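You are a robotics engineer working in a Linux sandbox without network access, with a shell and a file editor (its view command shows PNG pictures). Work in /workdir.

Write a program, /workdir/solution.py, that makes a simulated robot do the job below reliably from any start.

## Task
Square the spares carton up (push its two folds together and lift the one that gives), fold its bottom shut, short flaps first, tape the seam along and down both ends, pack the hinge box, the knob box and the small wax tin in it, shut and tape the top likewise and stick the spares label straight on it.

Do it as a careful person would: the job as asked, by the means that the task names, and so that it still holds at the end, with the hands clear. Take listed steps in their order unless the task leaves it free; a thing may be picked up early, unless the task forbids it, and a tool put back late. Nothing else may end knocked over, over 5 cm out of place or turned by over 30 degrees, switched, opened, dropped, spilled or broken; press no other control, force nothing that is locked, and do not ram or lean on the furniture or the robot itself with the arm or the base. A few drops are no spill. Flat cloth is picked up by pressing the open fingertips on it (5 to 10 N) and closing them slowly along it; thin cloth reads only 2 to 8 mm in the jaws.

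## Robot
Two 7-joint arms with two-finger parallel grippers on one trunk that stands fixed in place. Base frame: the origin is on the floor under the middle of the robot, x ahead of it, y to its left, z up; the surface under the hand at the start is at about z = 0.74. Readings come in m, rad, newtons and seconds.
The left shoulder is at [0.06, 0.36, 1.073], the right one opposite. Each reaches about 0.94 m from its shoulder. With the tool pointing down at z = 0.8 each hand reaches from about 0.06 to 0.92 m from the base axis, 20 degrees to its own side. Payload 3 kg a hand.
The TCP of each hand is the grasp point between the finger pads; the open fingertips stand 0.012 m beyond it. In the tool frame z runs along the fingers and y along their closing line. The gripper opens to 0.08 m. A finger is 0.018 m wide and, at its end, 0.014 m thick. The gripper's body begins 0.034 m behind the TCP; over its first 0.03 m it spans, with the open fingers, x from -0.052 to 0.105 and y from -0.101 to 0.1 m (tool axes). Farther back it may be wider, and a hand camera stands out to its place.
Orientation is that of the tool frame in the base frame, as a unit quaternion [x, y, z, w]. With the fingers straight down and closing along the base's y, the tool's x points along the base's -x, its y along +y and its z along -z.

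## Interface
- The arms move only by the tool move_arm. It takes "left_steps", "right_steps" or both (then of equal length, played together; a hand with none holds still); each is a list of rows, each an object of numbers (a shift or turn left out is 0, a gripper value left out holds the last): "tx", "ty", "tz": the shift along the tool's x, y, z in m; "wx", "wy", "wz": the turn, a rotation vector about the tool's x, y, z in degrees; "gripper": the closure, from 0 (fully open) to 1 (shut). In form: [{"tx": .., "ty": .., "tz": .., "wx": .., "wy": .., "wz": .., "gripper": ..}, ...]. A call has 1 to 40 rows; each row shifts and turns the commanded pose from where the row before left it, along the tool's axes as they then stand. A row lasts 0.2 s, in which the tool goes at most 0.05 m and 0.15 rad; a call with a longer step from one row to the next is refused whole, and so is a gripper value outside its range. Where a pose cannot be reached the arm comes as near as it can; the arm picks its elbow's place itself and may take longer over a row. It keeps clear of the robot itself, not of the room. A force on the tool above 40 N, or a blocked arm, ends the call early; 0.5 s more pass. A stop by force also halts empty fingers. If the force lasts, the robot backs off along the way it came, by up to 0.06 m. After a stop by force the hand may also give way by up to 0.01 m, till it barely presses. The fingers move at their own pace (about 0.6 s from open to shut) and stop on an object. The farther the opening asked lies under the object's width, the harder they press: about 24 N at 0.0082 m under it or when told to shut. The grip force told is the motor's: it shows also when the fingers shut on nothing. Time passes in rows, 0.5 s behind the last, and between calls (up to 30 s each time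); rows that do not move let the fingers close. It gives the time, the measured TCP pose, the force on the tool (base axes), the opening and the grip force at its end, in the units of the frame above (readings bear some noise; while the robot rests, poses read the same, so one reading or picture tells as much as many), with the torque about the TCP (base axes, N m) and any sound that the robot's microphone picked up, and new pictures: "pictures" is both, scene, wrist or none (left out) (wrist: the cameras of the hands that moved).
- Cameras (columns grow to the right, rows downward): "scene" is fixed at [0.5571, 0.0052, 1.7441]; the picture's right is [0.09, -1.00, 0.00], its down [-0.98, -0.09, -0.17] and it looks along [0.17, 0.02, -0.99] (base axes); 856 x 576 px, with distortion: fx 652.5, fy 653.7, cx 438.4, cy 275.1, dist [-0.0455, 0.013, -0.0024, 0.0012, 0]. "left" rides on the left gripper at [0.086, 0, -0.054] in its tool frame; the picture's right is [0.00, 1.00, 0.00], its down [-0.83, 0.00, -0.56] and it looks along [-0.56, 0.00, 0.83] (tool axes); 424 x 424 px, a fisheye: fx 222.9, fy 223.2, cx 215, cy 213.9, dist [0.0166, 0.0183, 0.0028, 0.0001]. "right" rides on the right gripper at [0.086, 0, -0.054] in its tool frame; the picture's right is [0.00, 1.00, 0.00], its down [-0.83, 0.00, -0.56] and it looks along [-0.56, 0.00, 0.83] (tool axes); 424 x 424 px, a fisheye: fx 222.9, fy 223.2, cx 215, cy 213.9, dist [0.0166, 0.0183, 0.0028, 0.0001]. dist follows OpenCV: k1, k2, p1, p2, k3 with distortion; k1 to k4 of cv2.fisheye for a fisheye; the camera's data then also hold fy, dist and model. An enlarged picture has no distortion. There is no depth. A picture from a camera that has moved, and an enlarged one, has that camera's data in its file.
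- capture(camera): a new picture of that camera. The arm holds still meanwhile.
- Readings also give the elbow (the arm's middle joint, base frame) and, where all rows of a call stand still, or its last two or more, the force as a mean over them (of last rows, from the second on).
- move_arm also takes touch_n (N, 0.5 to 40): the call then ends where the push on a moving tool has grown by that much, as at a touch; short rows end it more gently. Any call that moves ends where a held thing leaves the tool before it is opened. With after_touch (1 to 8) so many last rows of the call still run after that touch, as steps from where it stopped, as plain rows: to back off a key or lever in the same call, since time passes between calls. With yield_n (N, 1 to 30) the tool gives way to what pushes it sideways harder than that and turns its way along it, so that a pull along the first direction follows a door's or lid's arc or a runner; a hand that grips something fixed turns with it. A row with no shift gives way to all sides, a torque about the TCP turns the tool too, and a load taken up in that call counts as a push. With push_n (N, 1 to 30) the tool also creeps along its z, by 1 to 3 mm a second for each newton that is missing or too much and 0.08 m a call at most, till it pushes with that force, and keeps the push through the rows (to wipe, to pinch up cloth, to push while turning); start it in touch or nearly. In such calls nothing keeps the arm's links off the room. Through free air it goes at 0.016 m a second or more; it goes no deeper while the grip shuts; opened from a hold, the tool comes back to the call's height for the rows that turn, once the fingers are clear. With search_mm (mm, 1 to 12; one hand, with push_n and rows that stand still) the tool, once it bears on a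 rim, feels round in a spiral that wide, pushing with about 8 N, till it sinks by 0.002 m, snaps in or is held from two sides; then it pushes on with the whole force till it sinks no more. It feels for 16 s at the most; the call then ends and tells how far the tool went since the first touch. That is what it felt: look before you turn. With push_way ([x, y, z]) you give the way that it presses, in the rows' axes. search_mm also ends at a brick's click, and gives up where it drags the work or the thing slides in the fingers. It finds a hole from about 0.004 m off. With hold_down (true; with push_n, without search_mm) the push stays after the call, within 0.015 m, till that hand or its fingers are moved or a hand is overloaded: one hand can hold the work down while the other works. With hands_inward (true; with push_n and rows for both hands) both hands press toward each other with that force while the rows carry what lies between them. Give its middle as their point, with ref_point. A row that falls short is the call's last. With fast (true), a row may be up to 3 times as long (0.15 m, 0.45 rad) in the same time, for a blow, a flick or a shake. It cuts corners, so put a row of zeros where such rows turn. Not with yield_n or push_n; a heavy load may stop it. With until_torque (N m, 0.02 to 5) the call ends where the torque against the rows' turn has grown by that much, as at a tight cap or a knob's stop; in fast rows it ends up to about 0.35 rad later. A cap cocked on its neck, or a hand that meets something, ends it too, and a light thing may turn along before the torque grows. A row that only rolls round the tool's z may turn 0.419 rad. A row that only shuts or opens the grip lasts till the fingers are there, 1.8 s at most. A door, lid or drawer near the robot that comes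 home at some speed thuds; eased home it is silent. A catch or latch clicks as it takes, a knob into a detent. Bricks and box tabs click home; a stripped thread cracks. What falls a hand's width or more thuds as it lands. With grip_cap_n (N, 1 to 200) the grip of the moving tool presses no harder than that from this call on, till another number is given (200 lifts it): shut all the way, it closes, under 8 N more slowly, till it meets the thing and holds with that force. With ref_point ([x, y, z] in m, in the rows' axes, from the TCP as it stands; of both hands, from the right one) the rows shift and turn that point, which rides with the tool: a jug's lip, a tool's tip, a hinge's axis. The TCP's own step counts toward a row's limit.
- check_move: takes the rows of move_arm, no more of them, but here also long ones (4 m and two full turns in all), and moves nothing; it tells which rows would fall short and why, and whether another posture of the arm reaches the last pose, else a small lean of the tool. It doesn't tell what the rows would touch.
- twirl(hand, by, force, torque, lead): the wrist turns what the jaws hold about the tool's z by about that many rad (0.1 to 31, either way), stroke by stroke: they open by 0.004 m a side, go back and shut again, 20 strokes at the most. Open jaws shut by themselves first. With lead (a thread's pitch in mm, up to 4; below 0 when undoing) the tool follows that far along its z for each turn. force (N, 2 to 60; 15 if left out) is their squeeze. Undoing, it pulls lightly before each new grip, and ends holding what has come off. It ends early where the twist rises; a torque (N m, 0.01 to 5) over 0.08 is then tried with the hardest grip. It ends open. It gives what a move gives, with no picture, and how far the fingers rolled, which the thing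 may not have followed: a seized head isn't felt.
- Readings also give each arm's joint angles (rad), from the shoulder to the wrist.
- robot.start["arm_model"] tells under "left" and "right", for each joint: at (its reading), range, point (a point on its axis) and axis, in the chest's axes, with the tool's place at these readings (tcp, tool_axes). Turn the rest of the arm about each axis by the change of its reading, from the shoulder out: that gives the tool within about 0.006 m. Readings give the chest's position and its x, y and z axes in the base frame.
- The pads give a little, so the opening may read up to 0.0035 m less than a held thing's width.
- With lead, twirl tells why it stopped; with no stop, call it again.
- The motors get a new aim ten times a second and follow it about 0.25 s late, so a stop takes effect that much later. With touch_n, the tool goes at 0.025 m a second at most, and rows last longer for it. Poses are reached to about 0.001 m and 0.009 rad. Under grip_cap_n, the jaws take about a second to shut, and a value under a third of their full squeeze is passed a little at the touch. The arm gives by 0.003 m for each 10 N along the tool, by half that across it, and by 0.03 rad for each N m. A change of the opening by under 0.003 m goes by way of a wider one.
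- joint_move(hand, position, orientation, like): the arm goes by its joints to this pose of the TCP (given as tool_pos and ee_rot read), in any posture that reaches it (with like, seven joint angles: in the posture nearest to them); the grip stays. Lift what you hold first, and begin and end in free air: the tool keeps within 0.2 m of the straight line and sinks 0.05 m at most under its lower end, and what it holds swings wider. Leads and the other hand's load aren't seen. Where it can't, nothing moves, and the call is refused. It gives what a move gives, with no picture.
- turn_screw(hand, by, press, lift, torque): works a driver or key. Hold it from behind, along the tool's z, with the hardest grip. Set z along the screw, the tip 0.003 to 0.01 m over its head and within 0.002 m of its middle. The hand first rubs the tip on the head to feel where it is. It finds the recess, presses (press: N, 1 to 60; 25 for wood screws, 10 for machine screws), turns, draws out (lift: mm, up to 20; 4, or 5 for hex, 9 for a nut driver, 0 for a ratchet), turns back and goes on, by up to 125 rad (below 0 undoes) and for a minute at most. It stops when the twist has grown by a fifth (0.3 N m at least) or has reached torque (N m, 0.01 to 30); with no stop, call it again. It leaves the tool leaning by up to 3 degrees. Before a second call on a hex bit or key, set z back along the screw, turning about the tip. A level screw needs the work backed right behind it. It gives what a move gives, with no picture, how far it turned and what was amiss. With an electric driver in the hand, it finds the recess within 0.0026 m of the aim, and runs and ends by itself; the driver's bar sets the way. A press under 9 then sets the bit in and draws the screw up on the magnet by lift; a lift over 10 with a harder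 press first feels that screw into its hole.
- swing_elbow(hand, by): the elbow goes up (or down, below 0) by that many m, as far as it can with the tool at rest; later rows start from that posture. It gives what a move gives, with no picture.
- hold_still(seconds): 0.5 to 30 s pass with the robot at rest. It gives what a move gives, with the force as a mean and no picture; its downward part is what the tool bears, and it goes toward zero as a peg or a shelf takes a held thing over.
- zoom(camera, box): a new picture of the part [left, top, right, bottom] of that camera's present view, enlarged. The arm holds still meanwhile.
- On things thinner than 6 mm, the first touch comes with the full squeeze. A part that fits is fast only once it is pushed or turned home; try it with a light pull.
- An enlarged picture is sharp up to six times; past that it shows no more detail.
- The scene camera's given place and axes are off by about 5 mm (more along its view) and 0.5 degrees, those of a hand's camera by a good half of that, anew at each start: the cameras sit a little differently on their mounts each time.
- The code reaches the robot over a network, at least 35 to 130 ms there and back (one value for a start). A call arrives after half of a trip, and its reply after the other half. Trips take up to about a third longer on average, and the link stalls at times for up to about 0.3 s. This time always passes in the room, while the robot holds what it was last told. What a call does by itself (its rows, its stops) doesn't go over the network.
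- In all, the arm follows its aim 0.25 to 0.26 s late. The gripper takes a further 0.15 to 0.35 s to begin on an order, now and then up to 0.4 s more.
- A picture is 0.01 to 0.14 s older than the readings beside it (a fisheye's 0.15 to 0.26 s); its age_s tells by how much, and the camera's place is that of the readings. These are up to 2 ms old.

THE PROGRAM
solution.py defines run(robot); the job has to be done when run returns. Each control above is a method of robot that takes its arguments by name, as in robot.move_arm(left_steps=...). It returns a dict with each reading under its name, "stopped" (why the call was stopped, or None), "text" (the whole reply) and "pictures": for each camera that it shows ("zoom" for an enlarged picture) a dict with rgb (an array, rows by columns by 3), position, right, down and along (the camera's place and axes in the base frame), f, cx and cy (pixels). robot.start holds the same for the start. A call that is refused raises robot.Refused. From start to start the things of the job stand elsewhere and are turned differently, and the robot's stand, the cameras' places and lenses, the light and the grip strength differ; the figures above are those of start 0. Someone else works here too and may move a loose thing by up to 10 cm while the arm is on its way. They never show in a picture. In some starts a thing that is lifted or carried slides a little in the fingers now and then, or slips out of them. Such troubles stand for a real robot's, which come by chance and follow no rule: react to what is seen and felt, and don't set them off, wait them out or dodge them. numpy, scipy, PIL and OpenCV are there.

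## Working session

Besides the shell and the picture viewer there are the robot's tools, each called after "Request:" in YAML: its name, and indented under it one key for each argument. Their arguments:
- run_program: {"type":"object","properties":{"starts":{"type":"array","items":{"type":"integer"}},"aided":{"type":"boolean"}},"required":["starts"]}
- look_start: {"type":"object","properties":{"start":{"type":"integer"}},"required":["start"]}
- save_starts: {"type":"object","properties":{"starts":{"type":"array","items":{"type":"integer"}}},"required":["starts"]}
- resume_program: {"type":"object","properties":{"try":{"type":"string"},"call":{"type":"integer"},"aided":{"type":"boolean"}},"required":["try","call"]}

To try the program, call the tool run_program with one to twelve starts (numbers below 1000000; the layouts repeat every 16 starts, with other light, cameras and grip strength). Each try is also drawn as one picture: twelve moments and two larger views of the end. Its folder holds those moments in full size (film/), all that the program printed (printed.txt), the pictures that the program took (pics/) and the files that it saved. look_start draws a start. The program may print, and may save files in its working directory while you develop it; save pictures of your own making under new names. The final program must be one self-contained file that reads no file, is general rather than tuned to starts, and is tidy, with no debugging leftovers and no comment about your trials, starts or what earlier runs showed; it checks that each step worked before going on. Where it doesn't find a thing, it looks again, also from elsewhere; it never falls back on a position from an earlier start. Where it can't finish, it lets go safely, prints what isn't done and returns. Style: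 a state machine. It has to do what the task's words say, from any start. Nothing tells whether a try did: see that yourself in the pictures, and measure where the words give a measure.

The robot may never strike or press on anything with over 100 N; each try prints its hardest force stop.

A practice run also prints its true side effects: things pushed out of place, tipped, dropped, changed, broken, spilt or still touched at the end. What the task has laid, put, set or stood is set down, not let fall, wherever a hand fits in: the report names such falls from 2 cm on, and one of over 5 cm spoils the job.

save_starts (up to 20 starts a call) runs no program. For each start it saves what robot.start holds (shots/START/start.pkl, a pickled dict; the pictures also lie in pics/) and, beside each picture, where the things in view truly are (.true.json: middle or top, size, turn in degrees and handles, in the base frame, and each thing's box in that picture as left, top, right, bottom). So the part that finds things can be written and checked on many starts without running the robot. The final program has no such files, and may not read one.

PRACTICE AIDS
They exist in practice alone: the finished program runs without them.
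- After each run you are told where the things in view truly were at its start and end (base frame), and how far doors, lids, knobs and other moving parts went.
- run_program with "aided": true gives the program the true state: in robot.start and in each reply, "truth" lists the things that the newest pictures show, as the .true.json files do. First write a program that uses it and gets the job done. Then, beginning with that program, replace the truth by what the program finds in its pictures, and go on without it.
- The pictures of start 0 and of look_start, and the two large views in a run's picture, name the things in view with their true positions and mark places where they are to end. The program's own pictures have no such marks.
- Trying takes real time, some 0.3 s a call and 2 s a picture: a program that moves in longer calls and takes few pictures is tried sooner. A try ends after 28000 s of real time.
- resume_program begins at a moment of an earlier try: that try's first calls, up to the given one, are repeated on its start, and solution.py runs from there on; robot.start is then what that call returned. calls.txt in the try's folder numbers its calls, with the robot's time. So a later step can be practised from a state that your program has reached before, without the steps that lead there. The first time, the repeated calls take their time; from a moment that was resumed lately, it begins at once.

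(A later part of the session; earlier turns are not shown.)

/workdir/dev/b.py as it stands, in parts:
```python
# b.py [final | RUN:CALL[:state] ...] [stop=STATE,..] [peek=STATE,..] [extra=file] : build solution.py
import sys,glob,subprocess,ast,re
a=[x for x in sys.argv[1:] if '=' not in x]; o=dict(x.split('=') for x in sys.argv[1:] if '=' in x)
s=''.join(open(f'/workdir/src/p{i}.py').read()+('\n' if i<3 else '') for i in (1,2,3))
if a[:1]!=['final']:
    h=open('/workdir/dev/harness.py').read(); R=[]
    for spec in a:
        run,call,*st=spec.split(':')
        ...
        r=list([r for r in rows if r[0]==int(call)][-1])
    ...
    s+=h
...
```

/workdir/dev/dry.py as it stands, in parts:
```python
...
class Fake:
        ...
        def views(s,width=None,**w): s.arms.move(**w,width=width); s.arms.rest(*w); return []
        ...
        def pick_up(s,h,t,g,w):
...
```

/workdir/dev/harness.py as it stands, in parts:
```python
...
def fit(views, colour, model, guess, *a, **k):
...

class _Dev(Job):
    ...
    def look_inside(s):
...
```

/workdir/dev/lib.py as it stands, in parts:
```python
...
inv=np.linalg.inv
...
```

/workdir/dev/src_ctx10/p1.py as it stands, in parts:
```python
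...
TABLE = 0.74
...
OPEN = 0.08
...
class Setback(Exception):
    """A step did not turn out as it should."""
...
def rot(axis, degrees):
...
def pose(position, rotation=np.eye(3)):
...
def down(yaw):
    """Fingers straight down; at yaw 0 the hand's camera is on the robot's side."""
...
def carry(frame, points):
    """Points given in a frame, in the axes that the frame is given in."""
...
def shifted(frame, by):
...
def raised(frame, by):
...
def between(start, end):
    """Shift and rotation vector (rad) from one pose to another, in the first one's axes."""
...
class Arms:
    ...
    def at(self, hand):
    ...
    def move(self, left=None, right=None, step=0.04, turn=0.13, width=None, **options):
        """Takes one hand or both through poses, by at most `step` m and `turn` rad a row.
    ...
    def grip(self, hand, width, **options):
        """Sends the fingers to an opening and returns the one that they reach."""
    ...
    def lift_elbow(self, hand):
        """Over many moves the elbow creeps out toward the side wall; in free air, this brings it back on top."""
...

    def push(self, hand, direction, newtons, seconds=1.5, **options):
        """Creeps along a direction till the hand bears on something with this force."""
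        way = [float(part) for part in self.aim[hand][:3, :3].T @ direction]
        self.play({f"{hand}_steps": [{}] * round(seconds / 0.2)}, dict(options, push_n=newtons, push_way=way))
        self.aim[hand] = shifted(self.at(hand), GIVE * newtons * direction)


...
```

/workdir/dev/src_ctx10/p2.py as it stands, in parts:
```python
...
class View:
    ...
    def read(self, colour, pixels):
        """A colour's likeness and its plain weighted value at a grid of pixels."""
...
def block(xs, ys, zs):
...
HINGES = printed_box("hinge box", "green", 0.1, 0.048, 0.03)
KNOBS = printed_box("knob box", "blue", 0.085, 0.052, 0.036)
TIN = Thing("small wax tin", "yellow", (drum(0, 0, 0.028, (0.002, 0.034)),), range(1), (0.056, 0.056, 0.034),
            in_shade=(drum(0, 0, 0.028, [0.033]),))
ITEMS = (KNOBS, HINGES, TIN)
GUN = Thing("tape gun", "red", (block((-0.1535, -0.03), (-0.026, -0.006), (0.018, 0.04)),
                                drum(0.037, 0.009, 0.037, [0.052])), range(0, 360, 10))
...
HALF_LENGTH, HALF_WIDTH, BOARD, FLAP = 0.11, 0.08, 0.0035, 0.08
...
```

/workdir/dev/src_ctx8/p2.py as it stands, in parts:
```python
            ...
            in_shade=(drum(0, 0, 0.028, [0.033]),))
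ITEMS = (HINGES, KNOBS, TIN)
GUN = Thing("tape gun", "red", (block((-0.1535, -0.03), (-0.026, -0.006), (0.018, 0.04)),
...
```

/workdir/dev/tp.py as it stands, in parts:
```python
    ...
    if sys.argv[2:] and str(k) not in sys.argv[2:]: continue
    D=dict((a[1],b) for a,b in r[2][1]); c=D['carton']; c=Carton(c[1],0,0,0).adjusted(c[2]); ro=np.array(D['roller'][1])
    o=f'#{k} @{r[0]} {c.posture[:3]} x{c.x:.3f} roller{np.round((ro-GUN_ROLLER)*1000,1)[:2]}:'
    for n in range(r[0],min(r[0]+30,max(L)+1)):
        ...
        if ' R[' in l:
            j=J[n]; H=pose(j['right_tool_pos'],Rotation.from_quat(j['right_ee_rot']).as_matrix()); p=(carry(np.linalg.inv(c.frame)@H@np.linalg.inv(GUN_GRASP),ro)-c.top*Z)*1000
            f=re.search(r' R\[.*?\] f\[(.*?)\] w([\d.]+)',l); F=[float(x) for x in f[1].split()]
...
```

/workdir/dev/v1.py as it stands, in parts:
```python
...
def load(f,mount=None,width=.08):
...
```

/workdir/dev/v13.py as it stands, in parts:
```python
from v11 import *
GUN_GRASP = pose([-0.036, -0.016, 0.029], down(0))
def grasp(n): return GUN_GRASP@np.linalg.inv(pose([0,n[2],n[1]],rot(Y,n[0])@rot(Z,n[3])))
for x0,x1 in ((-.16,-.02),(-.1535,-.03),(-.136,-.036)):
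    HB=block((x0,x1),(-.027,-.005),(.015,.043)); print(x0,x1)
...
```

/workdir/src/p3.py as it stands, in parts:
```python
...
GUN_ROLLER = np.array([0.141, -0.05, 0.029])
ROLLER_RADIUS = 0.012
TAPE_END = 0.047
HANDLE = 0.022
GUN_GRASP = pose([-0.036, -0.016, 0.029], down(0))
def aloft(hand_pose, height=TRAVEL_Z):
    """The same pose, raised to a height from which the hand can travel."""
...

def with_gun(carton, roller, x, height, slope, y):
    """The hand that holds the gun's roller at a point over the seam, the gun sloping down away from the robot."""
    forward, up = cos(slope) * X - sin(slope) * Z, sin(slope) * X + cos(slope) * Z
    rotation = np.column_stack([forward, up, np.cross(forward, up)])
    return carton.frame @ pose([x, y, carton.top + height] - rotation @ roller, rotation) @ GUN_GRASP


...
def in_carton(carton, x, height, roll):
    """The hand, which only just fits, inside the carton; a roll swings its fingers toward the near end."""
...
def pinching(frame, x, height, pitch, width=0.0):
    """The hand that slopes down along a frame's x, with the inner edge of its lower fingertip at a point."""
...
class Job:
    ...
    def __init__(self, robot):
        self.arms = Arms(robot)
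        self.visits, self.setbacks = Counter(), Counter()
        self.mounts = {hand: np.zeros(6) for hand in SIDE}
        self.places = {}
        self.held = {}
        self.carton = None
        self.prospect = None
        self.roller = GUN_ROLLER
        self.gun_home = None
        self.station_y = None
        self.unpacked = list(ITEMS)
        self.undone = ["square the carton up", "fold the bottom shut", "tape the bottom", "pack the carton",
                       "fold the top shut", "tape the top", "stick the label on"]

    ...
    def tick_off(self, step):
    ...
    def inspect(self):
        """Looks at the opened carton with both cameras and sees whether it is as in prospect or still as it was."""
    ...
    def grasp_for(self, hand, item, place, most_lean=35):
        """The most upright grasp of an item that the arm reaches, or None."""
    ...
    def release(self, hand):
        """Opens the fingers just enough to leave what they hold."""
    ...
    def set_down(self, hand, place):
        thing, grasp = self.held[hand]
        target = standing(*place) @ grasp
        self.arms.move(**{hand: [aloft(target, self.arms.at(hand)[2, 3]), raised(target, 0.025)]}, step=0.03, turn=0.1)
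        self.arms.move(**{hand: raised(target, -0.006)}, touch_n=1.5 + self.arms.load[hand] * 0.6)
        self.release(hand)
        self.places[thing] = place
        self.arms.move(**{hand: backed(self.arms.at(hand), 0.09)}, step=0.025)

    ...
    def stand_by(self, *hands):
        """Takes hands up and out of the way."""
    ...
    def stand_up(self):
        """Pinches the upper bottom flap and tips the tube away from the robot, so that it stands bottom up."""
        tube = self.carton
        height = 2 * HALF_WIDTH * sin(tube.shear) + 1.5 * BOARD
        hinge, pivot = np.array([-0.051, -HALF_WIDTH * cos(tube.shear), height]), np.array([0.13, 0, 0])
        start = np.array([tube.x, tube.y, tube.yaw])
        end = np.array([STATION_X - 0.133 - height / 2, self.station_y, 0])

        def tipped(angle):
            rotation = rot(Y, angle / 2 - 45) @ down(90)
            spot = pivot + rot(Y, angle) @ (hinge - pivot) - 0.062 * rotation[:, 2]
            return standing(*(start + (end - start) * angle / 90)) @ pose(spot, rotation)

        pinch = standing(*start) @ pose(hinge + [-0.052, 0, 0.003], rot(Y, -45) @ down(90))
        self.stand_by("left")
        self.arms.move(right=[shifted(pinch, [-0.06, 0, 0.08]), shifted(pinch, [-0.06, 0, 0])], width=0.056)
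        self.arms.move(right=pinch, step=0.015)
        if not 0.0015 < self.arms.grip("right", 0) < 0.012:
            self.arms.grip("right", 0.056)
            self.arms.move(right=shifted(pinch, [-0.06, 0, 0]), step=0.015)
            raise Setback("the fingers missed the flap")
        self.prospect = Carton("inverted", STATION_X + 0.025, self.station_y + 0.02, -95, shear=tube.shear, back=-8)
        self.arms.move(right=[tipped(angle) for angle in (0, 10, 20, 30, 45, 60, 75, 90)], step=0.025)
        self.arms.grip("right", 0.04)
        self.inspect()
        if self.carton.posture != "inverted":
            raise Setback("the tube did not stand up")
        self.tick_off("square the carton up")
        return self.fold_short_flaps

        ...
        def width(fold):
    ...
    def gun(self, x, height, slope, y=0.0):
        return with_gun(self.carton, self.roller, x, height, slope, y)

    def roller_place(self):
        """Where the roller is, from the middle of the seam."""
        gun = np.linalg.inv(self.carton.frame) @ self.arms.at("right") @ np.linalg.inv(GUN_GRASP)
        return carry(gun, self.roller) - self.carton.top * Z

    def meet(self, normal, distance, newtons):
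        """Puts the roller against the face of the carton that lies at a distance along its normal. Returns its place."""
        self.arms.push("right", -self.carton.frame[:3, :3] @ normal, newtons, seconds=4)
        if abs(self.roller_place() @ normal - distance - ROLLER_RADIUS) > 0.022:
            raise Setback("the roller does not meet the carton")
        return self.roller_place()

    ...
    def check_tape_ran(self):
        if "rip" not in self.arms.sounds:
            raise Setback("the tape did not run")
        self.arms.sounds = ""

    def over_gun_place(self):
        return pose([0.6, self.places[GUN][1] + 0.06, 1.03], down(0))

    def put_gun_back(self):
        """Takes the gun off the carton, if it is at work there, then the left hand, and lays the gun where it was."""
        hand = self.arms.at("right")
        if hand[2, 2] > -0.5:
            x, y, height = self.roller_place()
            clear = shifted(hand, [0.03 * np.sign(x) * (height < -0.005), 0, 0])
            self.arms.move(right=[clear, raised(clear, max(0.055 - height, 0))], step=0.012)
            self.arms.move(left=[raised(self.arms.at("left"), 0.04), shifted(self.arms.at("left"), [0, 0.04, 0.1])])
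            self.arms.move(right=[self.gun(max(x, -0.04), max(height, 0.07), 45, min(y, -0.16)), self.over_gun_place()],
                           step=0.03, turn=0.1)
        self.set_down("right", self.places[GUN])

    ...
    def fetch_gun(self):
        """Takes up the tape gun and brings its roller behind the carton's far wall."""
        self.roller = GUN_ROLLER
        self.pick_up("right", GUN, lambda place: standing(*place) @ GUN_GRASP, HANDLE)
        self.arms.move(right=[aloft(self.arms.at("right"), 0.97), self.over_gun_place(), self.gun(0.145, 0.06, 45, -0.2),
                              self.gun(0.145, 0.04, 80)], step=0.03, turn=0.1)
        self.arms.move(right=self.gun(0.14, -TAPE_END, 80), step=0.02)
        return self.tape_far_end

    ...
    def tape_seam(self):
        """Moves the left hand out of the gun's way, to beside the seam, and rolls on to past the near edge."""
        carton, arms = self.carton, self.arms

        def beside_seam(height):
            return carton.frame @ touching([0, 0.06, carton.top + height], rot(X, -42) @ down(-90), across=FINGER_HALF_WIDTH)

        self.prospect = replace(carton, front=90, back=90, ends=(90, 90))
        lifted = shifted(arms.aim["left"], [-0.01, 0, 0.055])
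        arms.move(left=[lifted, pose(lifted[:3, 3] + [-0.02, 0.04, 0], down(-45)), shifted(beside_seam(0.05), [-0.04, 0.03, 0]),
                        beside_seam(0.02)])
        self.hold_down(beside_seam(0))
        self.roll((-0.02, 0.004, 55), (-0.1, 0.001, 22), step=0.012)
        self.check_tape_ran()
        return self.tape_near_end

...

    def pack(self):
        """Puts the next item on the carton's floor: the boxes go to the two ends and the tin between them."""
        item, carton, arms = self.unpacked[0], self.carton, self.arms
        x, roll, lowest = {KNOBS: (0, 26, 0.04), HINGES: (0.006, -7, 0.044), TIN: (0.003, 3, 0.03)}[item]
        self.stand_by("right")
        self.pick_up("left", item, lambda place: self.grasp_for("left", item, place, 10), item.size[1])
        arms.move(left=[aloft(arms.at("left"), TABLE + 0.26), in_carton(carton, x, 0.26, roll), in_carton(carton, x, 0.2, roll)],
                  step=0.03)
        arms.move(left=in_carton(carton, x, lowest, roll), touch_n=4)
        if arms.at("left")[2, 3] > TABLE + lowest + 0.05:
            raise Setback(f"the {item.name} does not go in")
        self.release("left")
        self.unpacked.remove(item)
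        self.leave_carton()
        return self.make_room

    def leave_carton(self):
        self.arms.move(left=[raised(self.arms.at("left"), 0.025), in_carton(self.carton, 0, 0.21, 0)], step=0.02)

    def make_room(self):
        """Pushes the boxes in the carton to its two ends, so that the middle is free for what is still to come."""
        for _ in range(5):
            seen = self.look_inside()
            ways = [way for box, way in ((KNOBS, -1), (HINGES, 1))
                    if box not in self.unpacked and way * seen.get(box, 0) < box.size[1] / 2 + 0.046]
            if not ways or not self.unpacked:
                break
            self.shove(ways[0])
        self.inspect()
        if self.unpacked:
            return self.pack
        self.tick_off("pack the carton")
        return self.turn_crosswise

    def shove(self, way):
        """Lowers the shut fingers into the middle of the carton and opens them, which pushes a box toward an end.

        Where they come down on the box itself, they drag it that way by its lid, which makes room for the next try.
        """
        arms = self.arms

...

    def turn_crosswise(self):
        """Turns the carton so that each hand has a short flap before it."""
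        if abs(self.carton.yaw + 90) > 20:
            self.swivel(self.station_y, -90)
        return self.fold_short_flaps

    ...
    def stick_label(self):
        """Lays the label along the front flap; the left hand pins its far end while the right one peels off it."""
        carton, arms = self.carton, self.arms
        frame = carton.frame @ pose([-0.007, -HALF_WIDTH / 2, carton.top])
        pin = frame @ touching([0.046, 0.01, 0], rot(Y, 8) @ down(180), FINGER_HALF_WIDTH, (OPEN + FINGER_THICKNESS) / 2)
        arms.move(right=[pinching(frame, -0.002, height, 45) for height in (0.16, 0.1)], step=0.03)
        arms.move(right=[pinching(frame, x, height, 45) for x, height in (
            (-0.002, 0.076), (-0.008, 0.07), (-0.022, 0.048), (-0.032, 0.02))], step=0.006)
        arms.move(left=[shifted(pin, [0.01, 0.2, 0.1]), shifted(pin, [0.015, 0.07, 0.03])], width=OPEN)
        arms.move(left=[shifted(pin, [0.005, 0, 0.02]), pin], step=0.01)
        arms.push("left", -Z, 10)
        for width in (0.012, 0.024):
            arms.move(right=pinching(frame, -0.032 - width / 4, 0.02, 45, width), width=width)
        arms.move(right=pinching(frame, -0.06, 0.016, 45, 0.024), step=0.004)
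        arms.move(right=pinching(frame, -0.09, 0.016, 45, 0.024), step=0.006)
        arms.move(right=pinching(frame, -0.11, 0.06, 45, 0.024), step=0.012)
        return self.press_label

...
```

```bash
cd /workdir; cp -r src dev/src_ctx11a; cat > /tmp/ed.py <<'E'
import re
def sub(f,a,b,n=1):
    s=open(f).read(); assert s.count(a)==n,(a,s.count(a)); open(f,'w').write(s.replace(a,b))
P1,P2,P3=[f'/workdir/src/p{i}.py' for i in (1,2,3)]
E
cat > /tmp/e1.py <<'E'
exec(open('/tmp/ed.py').read())
sub(P1,'''    def push(self, hand, direction''','''    def feel(self, hand, target, newtons):
        """Moves toward a pose till the hand touches something, which has to be felt twice in one place to count."""
        touched = None
        for _ in range(6):
            if not self.move(**{hand: target}, touch_n=newtons):
                return False
            before, touched = touched, self.at(hand)[:3, 3]
            if before is not None and np.linalg.norm(touched - before) < 0.004:
                break
        return True

    def push(self, hand, direction''')
sub(P2,'ITEMS = (KNOBS, HINGES, TIN)','ITEMS = (HINGES, KNOBS, TIN)')
sub(P3,'''GUN_GRASP = pose([-0.036, -0.016, 0.029], down(0))
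''','''GUN_GRASP = pose([-0.036, -0.016, 0.029], down(0))
GUN_HANDLE = block((-0.136, -0.036), (-0.027, -0.005), (0.012, 0.04))
''')
sub(P3,'''def with_gun(carton, roller, x, height, slope, y):''','''def sagged(droop, slid, aside=0.0, swung=0.0):
    """The grasp of a gun that has drooped about the fingers' closing line and slid along the fingers."""
    return GUN_GRASP @ np.linalg.inv(pose([0, aside, slid], rot(Y, droop) @ rot(Z, swung)))


def with_gun(carton, grasp, x, height, slope, y):''')
sub(P3,"- rotation @ roller, rotation) @ GUN_GRASP","- rotation @ GUN_ROLLER, rotation) @ grasp")
sub(P3,'''        self.roller = GUN_ROLLER
        self.gun_home''','''        self.gun_grasp = GUN_GRASP
        self.gun_home''')
sub(P3,"with_gun(self.carton, self.roller, x","with_gun(self.carton, self.gun_grasp, x")
sub(P3,'''@ np.linalg.inv(GUN_GRASP)
        return carry(gun, self.roller)''','''@ np.linalg.inv(self.gun_grasp)
        return carry(gun, GUN_ROLLER)''')
sub(P3,'''    def meet(self, normal''','''    def see_gun_in_hand(self, views):
        """Notes how the gun, which is heavy at its head, has settled between the fingers."""
        hand = self.arms.at("right")
        numbers, score = fit(views, GUN.colour, lambda numbers: [carry(hand @ np.linalg.inv(sagged(*numbers)), GUN_HANDLE)],
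                             np.zeros(4), [8, 0.003, 0.003, 2], (24, 16, 10, 6, 4, 3))
        if self.arms.width("right") < HANDLE - 0.006 or (score > 0.2 and abs(numbers[0]) > 12):
            raise Setback("the gun has slipped in the fingers")
        if score > 0.2:
            self.gun_grasp = sagged(*numbers[:2])

    def meet(self, normal''')
sub(P3,'''        self.roller = GUN_ROLLER
        self.pick_up''','''        self.gun_grasp = GUN_GRASP
        self.pick_up''')
sub(P3,'''        self.arms.move(right=self.gun(0.14, -TAPE_END, 80), step=0.02)
''','''        self.see_gun_in_hand(self.views(right=self.gun(0.145, 0.04, 80)))
        self.arms.move(right=self.gun(0.14, -TAPE_END, 80), step=0.02)
''')
sub(P3,'''        self.arms.sounds = ""
        x = self.meet(X, HALF_LENGTH + BOARD, 3)[0] - 0.005
        self.arms.move(right=self.gun(x, 0.008 - TAPE_END, 80), step=0.004)
        self.arms.sounds = self.arms.sounds.replace("snap", "")
        self.roll((x, 0.022, 80), (x - 0.013, 0.022, 80))
        self.check_tape_ran()
        self.roller = self.roller + (self.meet(Z, 0, 4)[2] - ROLLER_RADIUS) * X
''','''        x = self.meet(X, HALF_LENGTH + BOARD, 3)[0] - 0.009
        self.arms.move(right=[self.gun(x, -TAPE_END, 80), self.gun(x, 0.008 - TAPE_END, 80)], step=0.004)
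        self.arms.sounds = ""
        self.roll((x, 0.022, 80), (x - 0.009, 0.022, 80))
        self.check_tape_ran()
        self.gun_grasp = shifted(self.gun_grasp, (ROLLER_RADIUS - self.meet(Z, 0, 4)[2]) * X)
''')
sub(P3,"self.roll((-0.02, 0.004, 55), (-0.1, 0.001, 22), step=0.012)","self.roll((-0.02, 0.005, 60), (-0.095, 0.003, 42), step=0.012)")
sub(P3,'''[raised(self.arms.at("left"), 0.04), shifted(self.arms.at("left"), [0, 0.04, 0.1])]''','''[raised(self.arms.at("left"), 0.065), shifted(self.arms.at("left"), [0, 0.04, 0.11])]''')
sub(P3,'''        self.arms.move(**{hand: raised(target, -0.006)}, touch_n=1.5 + self.arms.load[hand] * 0.6)''','''        self.arms.feel(hand, raised(target, -0.006), 1.5 + self.arms.load[hand] * 0.6)''')
sub(P3,"self.arms.grip(\"right\", 0) < 0.012:","self.arms.grip(\"right\", 0) < 0.018:",2)
s=open(P3).read()
a=s.index("    def pack(self):"); b=s.index("    def turn_crosswise")
s=s[:a]+'''    def pack(self):
        """Puts the next item in: the hinge box toward the near end, the knob box in the middle and the tin on that."""
        item, carton, arms = self.unpacked[0], self.carton, self.arms
        x, roll, lowest = (0, 26, 0.044) if item is HINGES else (0.003, 0, 0.039)
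        self.stand_by("right")
        self.pick_up("left", item, lambda place: self.grasp_for("left", item, place, 10), item.size[1])
        arms.move(left=[aloft(arms.at("left"), TABLE + 0.26), in_carton(carton, x, 0.26, roll), in_carton(carton, x, 0.2, roll)],
                  step=0.03)
        arms.feel("left", in_carton(carton, x, lowest, roll), 4)
        if arms.at("left")[2, 3] > TABLE + 0.092:
            raise Setback(f"the {item.name} does not go in")
        self.release("left")
        self.unpacked.remove(item)
        self.leave_carton()
        return self.make_room

    def leave_carton(self):
        self.arms.move(left=[raised(self.arms.at("left"), 0.025), in_carton(self.carton, 0, 0.21, 0)], step=0.02)

    def make_room(self):
        """Pushes the hinge box to the carton's near end, so that the middle is free for what is still to come."""
        for _ in range(4):
            seen = self.look_inside()
            if self.unpacked[:1] != [KNOBS] or seen.get(HINGES, 0) < -0.07:
                break
            self.shove()
        self.inspect()
        if self.unpacked:
            return self.pack
        self.tick_off("pack the carton")
        return self.turn_crosswise

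    def shove(self):
        """Lowers the shut fingers into the middle of the carton and opens them, which pushes a box to the near end.

        Where they come down on the box itself, they drag it that way by its lid, which makes room for the next try.
        """
        arms = self.arms

        def swung(share, height):
            return in_carton(self.carton, -0.005 * share, height, 5 * share)

        arms.move(left=swung(-1, 0.07), step=0.02, width=0)
        if arms.feel("left", swung(-1, 0.04), 3):
            arms.push("left", -Z, 5)
            arms.move(left=swung(1, arms.aim["left"][2, 3] - TABLE), step=0.004, turn=0.04)
        else:
            arms.move(left=swung(0, 0.039), step=0.008)
            arms.grip("left", OPEN)
            arms.grip("left", 0.05)
        self.leave_carton()

'''+s[b:]
open(P3,'w').write(s)
sub(P3,'''        arms.move(right=[pinching(frame, -0.002, height, 45) for height in (0.16, 0.1)], step=0.03)
''','''        arms.move(right=pose(arms.at("right")[:3, 3], pinching(frame, 0, 0, 85)[:3, :3]))
        arms.lift_elbow("right")
        arms.move(right=[pinching(frame, -0.002, *spot) for spot in ((0.16, 80), (0.14, 45), (0.1, 45))], step=0.03)
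''')
sub('/workdir/dev/tp.py',"ro=np.array(D['roller'][1])","G=np.array(D['gun_grasp'][1]); ro=GUN_ROLLER")
sub('/workdir/dev/tp.py',"roller{np.round((ro-GUN_ROLLER)*1000,1)[:2]}","droop{np.degrees(between(G,GUN_GRASP)[1][1]):.1f} dz{between(G,GUN_GRASP)[0][2]*1000:.1f}")
sub('/workdir/dev/tp.py',"H@np.linalg.inv(GUN_GRASP),ro)","H@np.linalg.inv(G),ro)")
E
python3 /tmp/e1.py && python3 dev/b.py && sed -n 120,160p dev/harness.py; cat dev/chk.py; cat dev/dry.py | head -20
```

```text
def run(robot):
    p = _Proxy(robot)
    job = _Dev(p)
    if _RESUMES:
        def far(e):
            aim = _dec(e[1][3])
            return sum(np.linalg.norm(aim[h][:3, 3] - robot.start[h + "_tool_pos"]) for h in SIDE) + 0.001 * abs(e[0] - robot.start["time"])
        p.n, name, d, aim, load = min(_RESUMES, key=far)[1]
        job.__dict__.update(_dec(d)); job.arms.aim, job.arms.load = _dec(aim), _dec(load)
        first = getattr(job, name)
        def survey():
            del job.survey
            return first
        job.survey = survey
    job.run()
import ast,builtins,sys
src=open('/workdir/solution.py').read(); t=ast.parse(src)
d=set(dir(builtins))
for n in ast.walk(t):
    if isinstance(n,ast.Name) and not isinstance(n.ctx,ast.Load): d.add(n.id)
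    elif isinstance(n,(ast.FunctionDef,ast.ClassDef)): d.add(n.name)
    elif isinstance(n,ast.arg): d.add(n.arg)
    elif isinstance(n,ast.alias): d.add((n.asname or n.name).split('.')[0])
    elif isinstance(n,ast.ExceptHandler) and n.name: d.add(n.name)
bad={(n.id,n.lineno) for n in ast.walk(t) if isinstance(n,ast.Name) and n.id not in d}
if bad: print('UNDEFINED',bad)
# kinematic dry run with ideal perception
import sys,pickle
from kin import Kin
from lay import layout
import lib
src=''.join(open(f'/workdir/src/p{i}.py').read() for i in (1,2,3)); exec(src)
class Refused(Exception): pass
class Fake:
    Refused=Refused
    def __init__(s,n):
        st=pickle.load(open(f'/workdir/shots/{n}/start.pkl','rb')); s.start=st; s.k={h:Kin(h,st) for h in SIDE}; s.q={h:s.k[h].at for h in SIDE}
        s.T={h:pose(st[h+'_tool_pos'],Rotation.from_quat(st[h+'_ee_rot']).as_matrix()) for h in SIDE}; s.w=dict(left=.08,right=.08); s.t=0; s.state=''; s.worst={}; s.job=None; s.expect=.003
    def move_arm(s,**kw):
        for h in SIDE:
            rows=kw.get(h+'_steps',[]); assert len(rows)<=40
            for r in rows:
                t=np.array([r.get(k,0) for k in('tx','ty','tz')]); w=np.radians([r.get(k,0) for k in('wx','wy','wz')]); assert np.linalg.norm(t)<=.05 and np.linalg.norm(w)<=.15,(t,w)
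                s.T[h]=s.T[h]@pose(t,Rotation.from_rotvec(w).as_matrix())
                if 'gripper' in r: s.w[h]=max(.08*(1-r['gripper']),s.expect if len(rows)==1 else 0)
                if np.linalg.norm(t)+np.linalg.norm(w)>0:
```

Request:
run_program:
  starts: [256,258,261,263,264,267,270]
  aided: true

```text
start 256: the program ran to its end; ended at 912 s after 373 calls; force stops 0; side effects: none; picture: runs/050_start256/film.png
truly, at the start (base frame, m): hinge box middle [0.613, 0.335, 0.755], turned 121.0 degrees; spares carton inside top [0.677, 0.153, 0.823], turned -107.0 degrees; knob box middle [0.754, 0.341, 0.758], turned 162.0 degrees; small wax tin middle [0.837, -0.102, 0.757], turned 72.0 degrees; spares label middle [0.828, -0.288, 0.815], turned -80.0 degrees; spares carton left bottom flap middle [0.645, 0.195, 0.748], turned to 0.0 degrees (shut 90.0, open 0.0); spares carton front bottom flap middle [0.632, 0.167, 0.742], turned to 0.0 degrees (shut 90.0, open 0.0); spares carton right bottom flap middle [0.582, -0.016, 0.745], turned to -0.0 degrees (shut 90.0, open 0.0); red tape gun middle [0.639, -0.333, 0.769], turned 92.0 degrees; spares carton back bottom flap middle [0.586, 0.014, 0.751], turned to 0.0 degrees (shut 90.0, open 0.0); spares carton right wall middle [0.665, -0.042, 0.745], turned to 2.0 degrees (shut 90.0, open 0.0); spares carton left wall middle [0.728, 0.169, 0.748], turned to 2.0 degrees (shut 90.0, open 0.0); spares carton back wall middle [0.674, -0.013, 0.751], turned to 178.0 degrees (shut 90.0, open 0.0); spares carton right top flap middle [0.749, -0.066, 0.745], turned to -0.0 degrees (shut 90.0, open 0.0); spares carton back top flap middle [0.761, -0.039, 0.751], turned to 0.0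 degrees (shut 90.0, open 0.0); spares carton left top flap middle [0.812, 0.144, 0.748], turned to 0.0 degrees (shut 90.0, open 0.0)
truly, at the end (base frame, m): spares carton middle [0.646, -0.04, 0.792], turned 179.0 degrees; spares label middle [0.64, 0.003, 0.845], turned -90.0 degrees; red tape gun middle [0.637, -0.33, 0.769], turned 94.0 degrees; spares carton front top flap middle [0.646, 0.001, 0.843], turned to 90.2 degrees (shut 90.0, open 0.0); spares carton right top flap middle [0.572, 0.044, 0.839], turned to 89.9 degrees (shut 90.0, open 0.0); spares carton left top flap middle [0.715, 0.04, 0.839], turned to 89.9 degrees (shut 90.0, open 0.0); spares carton right wall middle [0.532, 0.043, 0.792], turned to 87.6 degrees (shut 90.0, open 0.0); spares carton back top flap middle [0.641, 0.083, 0.843], turned to 90.1 degrees (shut 90.0, open 0.0); spares carton back wall middle [0.641, 0.124, 0.792], turned to 92.4 degrees (shut 90.0, open 0.0); label feeder middle [0.851, -0.284, 0.777], turned -80.0 degrees
truly, parts that move: spares carton left bottom flap turns from 90 (shut) to 0 (open) degrees: 0 at the start, 0 to 125.2 on the way, 89.7 at the end; spares carton front bottom flap turns from 90 (shut) to 0 (open) degrees: 0 at the start, -9.8 to 90.3 on the way, 90 at the end; spares carton right bottom flap turns from 90 (shut) to 0 (open) degrees: -0 at the start, -0 to 126.1 on the way, 89.7 at the end; spares carton back bottom flap turns from 90 (shut) to 0 (open) degrees: 0 at the start, -64.6 to 90.3 on the way, 90 at the end; spares carton right wall turns from 90 (shut) to 0 (open) degrees: 2 at the start, 2 to 135 on the way, 87.6 at the end; spares carton left wall turns from 90 (shut) to 0 (open) degrees: 2 at the start, 2 to 135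 on the way, 87.6 at the end; spares carton back wall turns from 90 (shut) to 0 (open) degrees: 178 at the start, 45 to 178 on the way, 92.4 at the end; spares carton right top flap turns from 90 (shut) to 0 (open) degrees: -0 at the start, -0 to 127.2 on the way, 89.9 at the end
press_label: the right hand fell short of its aim
while letting go: the right hand fell short of its aim
The carton is packed, shut and labelled.

start 258: the program ran to its end; ended at 880 s after 351 calls; force stops 0; side effects: none; picture: runs/050_start258/film.png
truly, at the start (base frame, m): hinge box middle [0.819, 0.532, 0.755], turned 165.0 degrees; spares carton inside top [0.593, 0.238, 0.823], turned -79.0 degrees; knob box middle [0.64, 0.465, 0.758], turned 95.0 degrees; small wax tin middle [0.909, 0.137, 0.757], turned 179.0 degrees; spares label middle [0.787, -0.238, 0.815], turned -95.0 degrees; spares carton back bottom flap middle [0.576, 0.072, 0.751], turned to 0.0 degrees (shut 90.0, open 0.0); spares carton right bottom flap middle [0.586, 0.043, 0.745], turned to -0.0 degrees (shut 90.0, open 0.0); spares carton back wall middle [0.666, 0.089, 0.751], turned to 178.0 degrees (shut 90.0, open 0.0); spares carton right wall middle [0.672, 0.059, 0.745], turned to 2.0 degrees (shut 90.0, open 0.0); spares carton front bottom flap middle [0.547, 0.229, 0.742], turned to 0.0 degrees (shut 90.0, open 0.0); spares carton left bottom flap middle [0.545, 0.26, 0.748], turned to 0.0 degrees (shut 90.0, open 0.0); spares carton right top flap middle [0.758, 0.076, 0.745], turned to -0.0 degrees (shut 90.0, open 0.0); spares carton back top flap middle [0.756, 0.106, 0.751], turned to 0.0 degrees (shut 90.0, open 0.0); spares carton left wall middle [0.631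, 0.276, 0.748], turned to 2.0 degrees (shut 90.0, open 0.0); red tape gun middle [0.65, -0.315, 0.769], turned 94.0 degrees; spares carton front top flap middle [0.726, 0.263, 0.742], turned to 0.0 degrees (shut 90.0, open 0.0)
truly, at the end (base frame, m): spares carton middle [0.644, -0.017, 0.792], turned 180.0 degrees; spares label middle [0.645, 0.024, 0.845], turned -90.0 degrees; red tape gun middle [0.647, -0.322, 0.769], turned 96.0 degrees; spares carton front top flap middle [0.644, 0.023, 0.843], turned to 90.2 degrees (shut 90.0, open 0.0); spares carton right top flap middle [0.57, 0.066, 0.839], turned to 89.9 degrees (shut 90.0, open 0.0); spares carton left top flap middle [0.712, 0.063, 0.839], turned to 89.9 degrees (shut 90.0, open 0.0); spares carton right wall middle [0.529, 0.065, 0.792], turned to 87.6 degrees (shut 90.0, open 0.0); label feeder middle [0.813, -0.24, 0.777], turned -95.0 degrees; spares carton back top flap middle [0.638, 0.106, 0.843], turned to 90.0 degrees (shut 90.0, open 0.0); spares carton back wall middle [0.638, 0.146, 0.792], turned to 92.4 degrees (shut 90.0, open 0.0); spares carton front bottom flap middle [0.644, 0.023, 0.742], turned to 90.0 degrees (shut 90.0, open 0.0)
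truly, parts that move: spares carton back bottom flap turns from 90 (shut) to 0 (open) degrees: 0 at the start, -61.4 to 90.3 on the way, 90 at the end; spares carton right bottom flap turns from 90 (shut) to 0 (open) degrees: -0 at the start, -0 to 125.1 on the way, 89.7 at the end; spares carton back wall turns from 90 (shut) to 0 (open) degrees: 178 at the start, 45 to 178 on the way, 92.4 at the end; spares carton right wall turns from 90 (shut) to 0 (open) degrees: 2 at the start, 2 to 135 on the way, 87.6 at the end; spares carton front bottom flap turns from 90 (shut) to 0 (open) degrees: 0 at the start, -10.5 to 90.3 on the way, 90 at the end; spares carton left bottom flap turns from 90 (shut) to 0 (open) degrees: 0 at the start, 0 to 125.4 on the way, 89.7 at the end; spares carton right top flap turns from 90 (shut) to 0 (open) degrees: -0 at the start, -0 to 127.9 on the way, 89.9 at the end; spares carton back top flap turns from 90 (shut) to 0 (open) degrees: 0 at the start, -62.7 to 90.3 on the way, 90 at the end
press_label: the right hand fell short of its aim
while letting go: the right hand fell short of its aim
The carton is packed, shut and labelled.

start 261: the program ran to its end; ended at 1000 s after 401 calls; force stops 0; side effects: none; picture: runs/050_start261/film.png
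truly, at the start (base frame, m): spares carton middle [0.691, 0.095, 0.742], turned -83.0 degrees; hinge box middle [0.897, 0.145, 0.755], turned -113.0 degrees; spares carton inside top [0.647, 0.089, 0.823], turned -83.0 degrees; knob box middle [0.699, 0.306, 0.758], turned 179.0 degrees; small wax tin middle [0.914, 0.37, 0.757], turned 154.0 degrees; spares label middle [0.84, -0.263, 0.815], turned -113.0 degrees; spares carton back bottom flap middle [0.62, -0.076, 0.751], turned to 0.0 degrees (shut 90.0, open 0.0); spares carton back wall middle [0.711, -0.064, 0.751], turned to 178.0 degrees (shut 90.0, open 0.0); spares carton front bottom flap middle [0.6, 0.083, 0.742], turned to 0.0 degrees (shut 90.0, open 0.0); spares carton left bottom flap middle [0.601, 0.113, 0.748], turned to 0.0 degrees (shut 90.0, open 0.0); spares carton left wall middle [0.687, 0.124, 0.748], turned to 2.0 degrees (shut 90.0, open 0.0); spares carton back top flap middle [0.802, -0.053, 0.751], turned to 0.0 degrees (shut 90.0, open 0.0); red tape gun middle [0.65, -0.374, 0.769], turned 78.0 degrees; spares carton left top flap middle [0.774, 0.135, 0.748], turned to 0.0 degrees (shut 90.0, open 0.0); spares carton front top flap middle [0.782, 0.106, 0.742], turned to 0.0 degrees (shut 90.0, open 0.0); label feeder middle [0.864, -0.273, 0.777], turned -113.0 degrees
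truly, at the end (base frame, m): spares carton middle [0.649, -0.079, 0.792], turned -180.0 degrees; spares label middle [0.643, -0.038, 0.845], turned -90.0 degrees; red tape gun middle [0.649, -0.374, 0.769], turned 81.0 degrees; spares carton front top flap middle [0.649, -0.039, 0.843], turned to 90.2 degrees (shut 90.0, open 0.0); spares carton right top flap middle [0.575, 0.004, 0.839], turned to 89.9 degrees (shut 90.0, open 0.0); spares carton back top flap middle [0.642, 0.044, 0.843], turned to 90.1 degrees (shut 90.0, open 0.0); spares carton right wall middle [0.534, 0.002, 0.792], turned to 87.6 degrees (shut 90.0, open 0.0); spares carton left top flap middle [0.717, 0.001, 0.839], turned to 89.9 degrees (shut 90.0, open 0.0); spares carton back wall middle [0.642, 0.084, 0.792], turned to 92.4 degrees (shut 90.0, open 0.0)
truly, parts that move: spares carton back bottom flap turns from 90 (shut) to 0 (open) degrees: 0 at the start, -62.7 to 90.3 on the way, 90 at the end; spares carton back wall turns from 90 (shut) to 0 (open) degrees: 178 at the start, 45 to 178 on the way, 92.4 at the end; spares carton front bottom flap turns from 90 (shut) to 0 (open) degrees: 0 at the start, -9.8 to 90.3 on the way, 90 at the end; spares carton left bottom flap turns from 90 (shut) to 0 (open) degrees: 0 at the start, 0 to 126.7 on the way, 89.7 at the end; spares carton left wall turns from 90 (shut) to 0 (open) degrees: 2 at the start, 2 to 135 on the way, 87.6 at the end; spares carton back top flap turns from 90 (shut) to 0 (open) degrees: 0 at the start, -61.3 to 90.3 on the way, 90.1 at the end; spares carton left top flap turns from 90 (shut) to 0 (open) degrees: 0 at the start, -1.4 to 126.6 on the way, 89.9 at the end; spares carton front top flap turns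 from 90 (shut) to 0 (open) degrees: 0 at the start, -10.6 to 90.3 on the way, 90.2 at the end
clear_space: the hinge box will not slide
pack: the fingers missed the small wax tin
press_label: the right hand fell short of its aim
while letting go: the right hand fell short of its aim
The carton is packed, shut and labelled.

start 263: the program ran to its end; ended at 862 s after 341 calls; force stops 0; side effects: none; picture: runs/050_start263/film.png
truly, at the start (base frame, m): hinge box middle [0.602, 0.423, 0.755], turned -70.0 degrees; spares carton inside top [0.629, 0.088, 0.823], turned -84.0 degrees; knob box middle [0.7, 0.307, 0.758], turned -149.0 degrees; small wax tin middle [0.777, 0.436, 0.757], turned -105.0 degrees; spares label middle [0.825, -0.278, 0.815], turned -61.0 degrees; spares carton back bottom flap middle [0.601, -0.076, 0.751], turned to 0.0 degrees (shut 90.0, open 0.0); spares carton right bottom flap middle [0.608, -0.106, 0.745], turned to -0.0 degrees (shut 90.0, open 0.0); spares carton front bottom flap middle [0.583, 0.083, 0.742], turned to 0.0 degrees (shut 90.0, open 0.0); spares carton left bottom flap middle [0.583, 0.113, 0.748], turned to 0.0 degrees (shut 90.0, open 0.0); spares carton back wall middle [0.692, -0.066, 0.751], turned to 178.0 degrees (shut 90.0, open 0.0); spares carton right wall middle [0.695, -0.096, 0.745], turned to 2.0 degrees (shut 90.0, open 0.0)
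truly, at the end (base frame, m): spares carton middle [0.646, -0.062, 0.792], turned -180.0 degrees; spares label middle [0.646, -0.021, 0.845], turned -90.0 degrees; red tape gun middle [0.611, -0.344, 0.769], turned 85.0 degrees; spares carton front top flap middle [0.645, -0.021, 0.843], turned to 90.2 degrees (shut 90.0, open 0.0); spares carton right top flap middle [0.571, 0.021, 0.839], turned to 89.9 degrees (shut 90.0, open 0.0); spares carton left top flap middle [0.713, 0.018, 0.839], turned to 89.9 degrees (shut 90.0, open 0.0); spares carton right wall middle [0.53, 0.02, 0.792], turned to 87.6 degrees (shut 90.0, open 0.0); spares carton back top flap middle [0.639, 0.061, 0.843], turned to 90.1 degrees (shut 90.0, open 0.0); spares carton back wall middle [0.639, 0.102, 0.792], turned to 92.4 degrees (shut 90.0, open 0.0); label feeder middle [0.847, -0.265, 0.777], turned -61.0 degrees
truly, parts that move: spares carton back bottom flap turns from 90 (shut) to 0 (open) degrees: 0 at the start, -63.1 to 90.3 on the way, 90 at the end; spares carton right bottom flap turns from 90 (shut) to 0 (open) degrees: -0 at the start, -0 to 126.8 on the way, 89.7 at the end; spares carton front bottom flap turns from 90 (shut) to 0 (open) degrees: 0 at the start, -9 to 90.3 on the way, 90 at the end; spares carton left bottom flap turns from 90 (shut) to 0 (open) degrees: 0 at the start, 0 to 127.3 on the way, 89.7 at the end; spares carton back wall turns from 90 (shut) to 0 (open) degrees: 178 at the start, 45 to 178 on the way, 92.4 at the end; spares carton right wall turns from 90 (shut) to 0 (open) degrees: 2 at the start, 2 to 135 on the way, 87.6 at the end; spares carton left wall turns from 90 (shut) to 0 (open) degrees: 2 at the start, 2 to 135 on the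 way, 87.6 at the end; spares carton left top flap turns from 90 (shut) to 0 (open) degrees: 0 at the start, -1.4 to 126.7 on the way, 89.9 at the end
clear_space: the fingers came down on something by the knob box
press_label: the right hand fell short of its aim
while letting go: the right hand fell short of its aim
The carton is packed, shut and labelled.

start 264: the program ran to its end; ended at 874 s after 348 calls; force stops 0; side effects: none; picture: runs/050_start264/film.png
truly, at the start (base frame, m): spares carton middle [0.732, -0.072, 0.742], turned -94.0 degrees; hinge box middle [0.777, 0.135, 0.755], turned 109.0 degrees; spares carton inside top [0.688, -0.069, 0.823], turned -94.0 degrees; knob box middle [0.681, 0.134, 0.758], turned 74.0 degrees; small wax tin middle [0.581, 0.279, 0.757], turned 45.0 degrees; spares label middle [0.874, -0.389, 0.815], turned -94.0 degrees; spares carton back bottom flap middle [0.629, -0.225, 0.751], turned to 0.0 degrees (shut 90.0, open 0.0); spares carton right bottom flap middle [0.631, -0.255, 0.745], turned to -0.0 degrees (shut 90.0, open 0.0); spares carton left bottom flap middle [0.647, -0.035, 0.748], turned to 0.0 degrees (shut 90.0, open 0.0); spares carton front bottom flap middle [0.641, -0.065, 0.742], turned to 0.0 degrees (shut 90.0, open 0.0); spares carton back wall middle [0.72, -0.231, 0.751], turned to 178.0 degrees (shut 90.0, open 0.0); spares carton right wall middle [0.718, -0.262, 0.745], turned to 2.0 degrees (shut 90.0, open 0.0); spares carton left wall middle [0.734, -0.042, 0.748], turned to 2.0 degrees (shut 90.0, open 0.0); spares carton left top flap middle [0.822, -0.048, 0.748], turned to 0.0 degrees (shut 90.0, open 0.0)
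truly, at the end (base frame, m): spares carton middle [0.644, -0.129, 0.792], turned -180.0 degrees; spares label middle [0.635, -0.092, 0.845], turned -90.0 degrees; spares carton back top flap middle [0.637, -0.006, 0.843], turned to 90.1 degrees (shut 90.0, open 0.0); spares carton front top flap middle [0.644, -0.088, 0.843], turned to 90.2 degrees (shut 90.0, open 0.0); red tape gun middle [0.709, -0.569, 0.769], turned 99.0 degrees; spares carton back wall middle [0.637, 0.034, 0.792], turned to 92.4 degrees (shut 90.0, open 0.0); spares carton right top flap middle [0.569, -0.046, 0.839], turned to 89.9 degrees (shut 90.0, open 0.0)
truly, parts that move: spares carton back bottom flap turns from 90 (shut) to 0 (open) degrees: 0 at the start, -62.8 to 90.3 on the way, 90 at the end; spares carton right bottom flap turns from 90 (shut) to 0 (open) degrees: -0 at the start, -0 to 126.6 on the way, 89.7 at the end; spares carton left bottom flap turns from 90 (shut) to 0 (open) degrees: 0 at the start, 0 to 127.6 on the way, 89.7 at the end; spares carton front bottom flap turns from 90 (shut) to 0 (open) degrees: 0 at the start, -10.3 to 90.3 on the way, 90 at the end; spares carton back wall turns from 90 (shut) to 0 (open) degrees: 178 at the start, 45 to 178 on the way, 92.4 at the end; spares carton right wall turns from 90 (shut) to 0 (open) degrees: 2 at the start, 2 to 135 on the way, 87.6 at the end; spares carton left wall turns from 90 (shut) to 0 (open) degrees: 2 at the start, 2 to 135 on the way, 87.6 at the end; spares carton left top flap turns from 90 (shut) to 0 (open) degrees: 0 at the start, -1.4 to 125.6 on the way, 89.9 at the end
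press_label: the right hand fell short of its aim
while letting go: the right hand fell short of its aim
The carton is packed, shut and labelled.

start 267: the program ran to its end; ended at 1025 s after 415 calls; force stops 0; side effects: none; picture: runs/050_start267/film.png
truly, at the start (base frame, m): spares carton middle [0.7, 0.0, 0.742], turned -90.0 degrees; hinge box middle [0.707, 0.26, 0.755], turned 89.0 degrees; spares carton inside top [0.655, 0.0, 0.823], turned -90.0 degrees; knob box middle [0.576, 0.214, 0.758], turned -70.0 degrees; small wax tin middle [0.835, 0.223, 0.757], turned -30.0 degrees; spares label middle [0.815, -0.4, 0.815], turned -90.0 degrees; spares carton back bottom flap middle [0.609, -0.16, 0.751], turned to 0.0 degrees (shut 90.0, open 0.0); spares carton back wall middle [0.7, -0.16, 0.751], turned to 178.0 degrees (shut 90.0, open 0.0); spares carton back top flap middle [0.791, -0.16, 0.751], turned to 0.0 degrees (shut 90.0, open 0.0); spares carton front bottom flap middle [0.609, 0.0, 0.742], turned to 0.0 degrees (shut 90.0, open 0.0); spares carton left bottom flap middle [0.613, 0.03, 0.748], turned to 0.0 degrees (shut 90.0, open 0.0); spares carton left wall middle [0.7, 0.03, 0.748], turned to 2.0 degrees (shut 90.0, open 0.0); red tape gun middle [0.635, -0.466, 0.769], turned 82.0 degrees; spares carton front top flap middle [0.791, 0.0, 0.742], turned to 0.0 degrees (shut 90.0, open 0.0); spares carton left top flap middle [0.787, 0.03, 0.748], turned to 0.0 degrees (shut 90.0, open 0.0); label feeder middle [0.841, -0.4, 0.777], turned -90.0 degrees
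truly, at the end (base frame, m): spares carton middle [0.646, -0.131, 0.792], turned 180.0 degrees; spares label middle [0.635, -0.09, 0.845], turned -90.0 degrees; red tape gun middle [0.629, -0.463, 0.769], turned 84.0 degrees; spares carton front top flap middle [0.646, -0.091, 0.843], turned to 90.2 degrees (shut 90.0, open 0.0); spares carton back top flap middle [0.639, -0.009, 0.843], turned to 90.1 degrees (shut 90.0, open 0.0); spares carton back wall middle [0.639, 0.032, 0.792], turned to 92.4 degrees (shut 90.0, open 0.0); spares carton right top flap middle [0.571, -0.048, 0.839], turned to 89.9 degrees (shut 90.0, open 0.0); label feeder middle [0.841, -0.4, 0.777], turned -90.0 degrees; spares carton left top flap middle [0.714, -0.051, 0.839], turned to 89.9 degrees (shut 90.0, open 0.0)
truly, parts that move: spares carton back bottom flap turns from 90 (shut) to 0 (open) degrees: 0 at the start, -62.7 to 90.3 on the way, 90 at the end; spares carton back wall turns from 90 (shut) to 0 (open) degrees: 178 at the start, 45 to 178 on the way, 92.4 at the end; spares carton back top flap turns from 90 (shut) to 0 (open) degrees: 0 at the start, -60.8 to 90.3 on the way, 90.1 at the end; spares carton front bottom flap turns from 90 (shut) to 0 (open) degrees: 0 at the start, -7.7 to 90.3 on the way, 90 at the end; spares carton left bottom flap turns from 90 (shut) to 0 (open) degrees: 0 at the start, 0 to 128.6 on the way, 89.7 at the end; spares carton left wall turns from 90 (shut) to 0 (open) degrees: 2 at the start, 2 to 135 on the way, 87.6 at the end; spares carton front top flap turns from 90 (shut) to 0 (open) degrees: 0 at the start, -10.3 to 90.3 on the way, 90.2 at the end; spares carton left top flap turns from 90 (shut) to 0 (open) degrees: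 0 at the start, -1.4 to 127.7 on the way, 89.9 at the end
check_tape: the tape does not cover the seam
pack: the fingers missed the hinge box
press_label: the right hand fell short of its aim
while letting go: the right hand fell short of its aim
The carton is packed, shut and labelled.

start 270: the program ran to its end; ended at 1041 s after 437 calls; force stops 0; side effects: none; picture: runs/050_start270/film.png
truly, at the start (base frame, m): hinge box middle [0.669, 0.382, 0.755], turned 75.0 degrees; spares carton inside top [0.654, 0.139, 0.823], turned -101.0 degrees; knob box middle [0.576, 0.357, 0.758], turned -91.0 degrees; small wax tin middle [0.812, 0.394, 0.757], turned 65.0 degrees; spares label middle [0.891, -0.256, 0.815], turned -121.0 degrees; spares carton back bottom flap middle [0.578, -0.009, 0.751], turned to 0.0 degrees (shut 90.0, open 0.0); spares carton back wall middle [0.668, -0.026, 0.751], turned to 178.0 degrees (shut 90.0, open 0.0); spares carton back top flap middle [0.758, -0.043, 0.751], turned to 0.0 degrees (shut 90.0, open 0.0); red tape gun middle [0.714, -0.323, 0.769], turned 79.0 degrees; spares carton left bottom flap middle [0.618, 0.177, 0.748], turned to 0.0 degrees (shut 90.0, open 0.0); spares carton front bottom flap middle [0.608, 0.148, 0.742], turned to 0.0 degrees (shut 90.0, open 0.0); spares carton left wall middle [0.704, 0.161, 0.748], turned to 2.0 degrees (shut 90.0, open 0.0); spares carton front top flap middle [0.788, 0.114, 0.742], turned to 0.0 degrees (shut 90.0, open 0.0)
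truly, at the end (base frame, m): spares carton middle [0.643, -0.044, 0.792], turned -180.0 degrees; spares label middle [0.64, -0.002, 0.845], turned -90.0 degrees; spares carton back top flap middle [0.637, 0.079, 0.843], turned to 89.9 degrees (shut 90.0, open 0.0); spares carton front top flap middle [0.643, -0.003, 0.843], turned to 90.2 degrees (shut 90.0, open 0.0); spares carton right top flap middle [0.569, 0.039, 0.839], turned to 89.9 degrees (shut 90.0, open 0.0); spares carton back wall middle [0.636, 0.12, 0.793], turned to 92.4 degrees (shut 90.0, open 0.0); spares carton left top flap middle [0.711, 0.037, 0.839], turned to 89.9 degrees (shut 90.0, open 0.0); spares carton right wall middle [0.528, 0.038, 0.792], turned to 87.6 degrees (shut 90.0, open 0.0); spares carton left wall middle [0.752, 0.038, 0.792], turned to 87.6 degrees (shut 90.0, open 0.0); red tape gun middle [0.711, -0.321, 0.769], turned 81.0 degrees
truly, parts that move: spares carton back bottom flap turns from 90 (shut) to 0 (open) degrees: 0 at the start, -63.6 to 90.3 on the way, 89.9 at the end; spares carton back wall turns from 90 (shut) to 0 (open) degrees: 178 at the start, 45 to 178 on the way, 92.4 at the end; spares carton back top flap turns from 90 (shut) to 0 (open) degrees: 0 at the start, -62.1 to 90.3 on the way, 89.9 at the end; spares carton left bottom flap turns from 90 (shut) to 0 (open) degrees: 0 at the start, 0 to 126.2 on the way, 89.7 at the end; spares carton front bottom flap turns from 90 (shut) to 0 (open) degrees: 0 at the start, -7.2 to 90.3 on the way, 90 at the end; spares carton left wall turns from 90 (shut) to 0 (open) degrees: 2 at the start, 2 to 135 on the way, 87.6 at the end; spares carton front top flap turns from 90 (shut) to 0 (open) degrees: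 0 at the start, -9.5 to 90.3 on the way, 90.2 at the end; spares carton left top flap turns from 90 (shut) to 0 (open) degrees: 0 at the start, -1.4 to 125.2 on the way, 89.9 at the end
clear_space: the fingers missed the knob box
press_label: the right hand fell short of its aim
while letting go: the right hand fell short of its aim
press_label: the label is not seen to sit straight
press_label: the label is not seen to sit straight
press_label: the label is not seen to sit straight
press_label: the label is not seen to sit straight
Not done: stick the label on.
```

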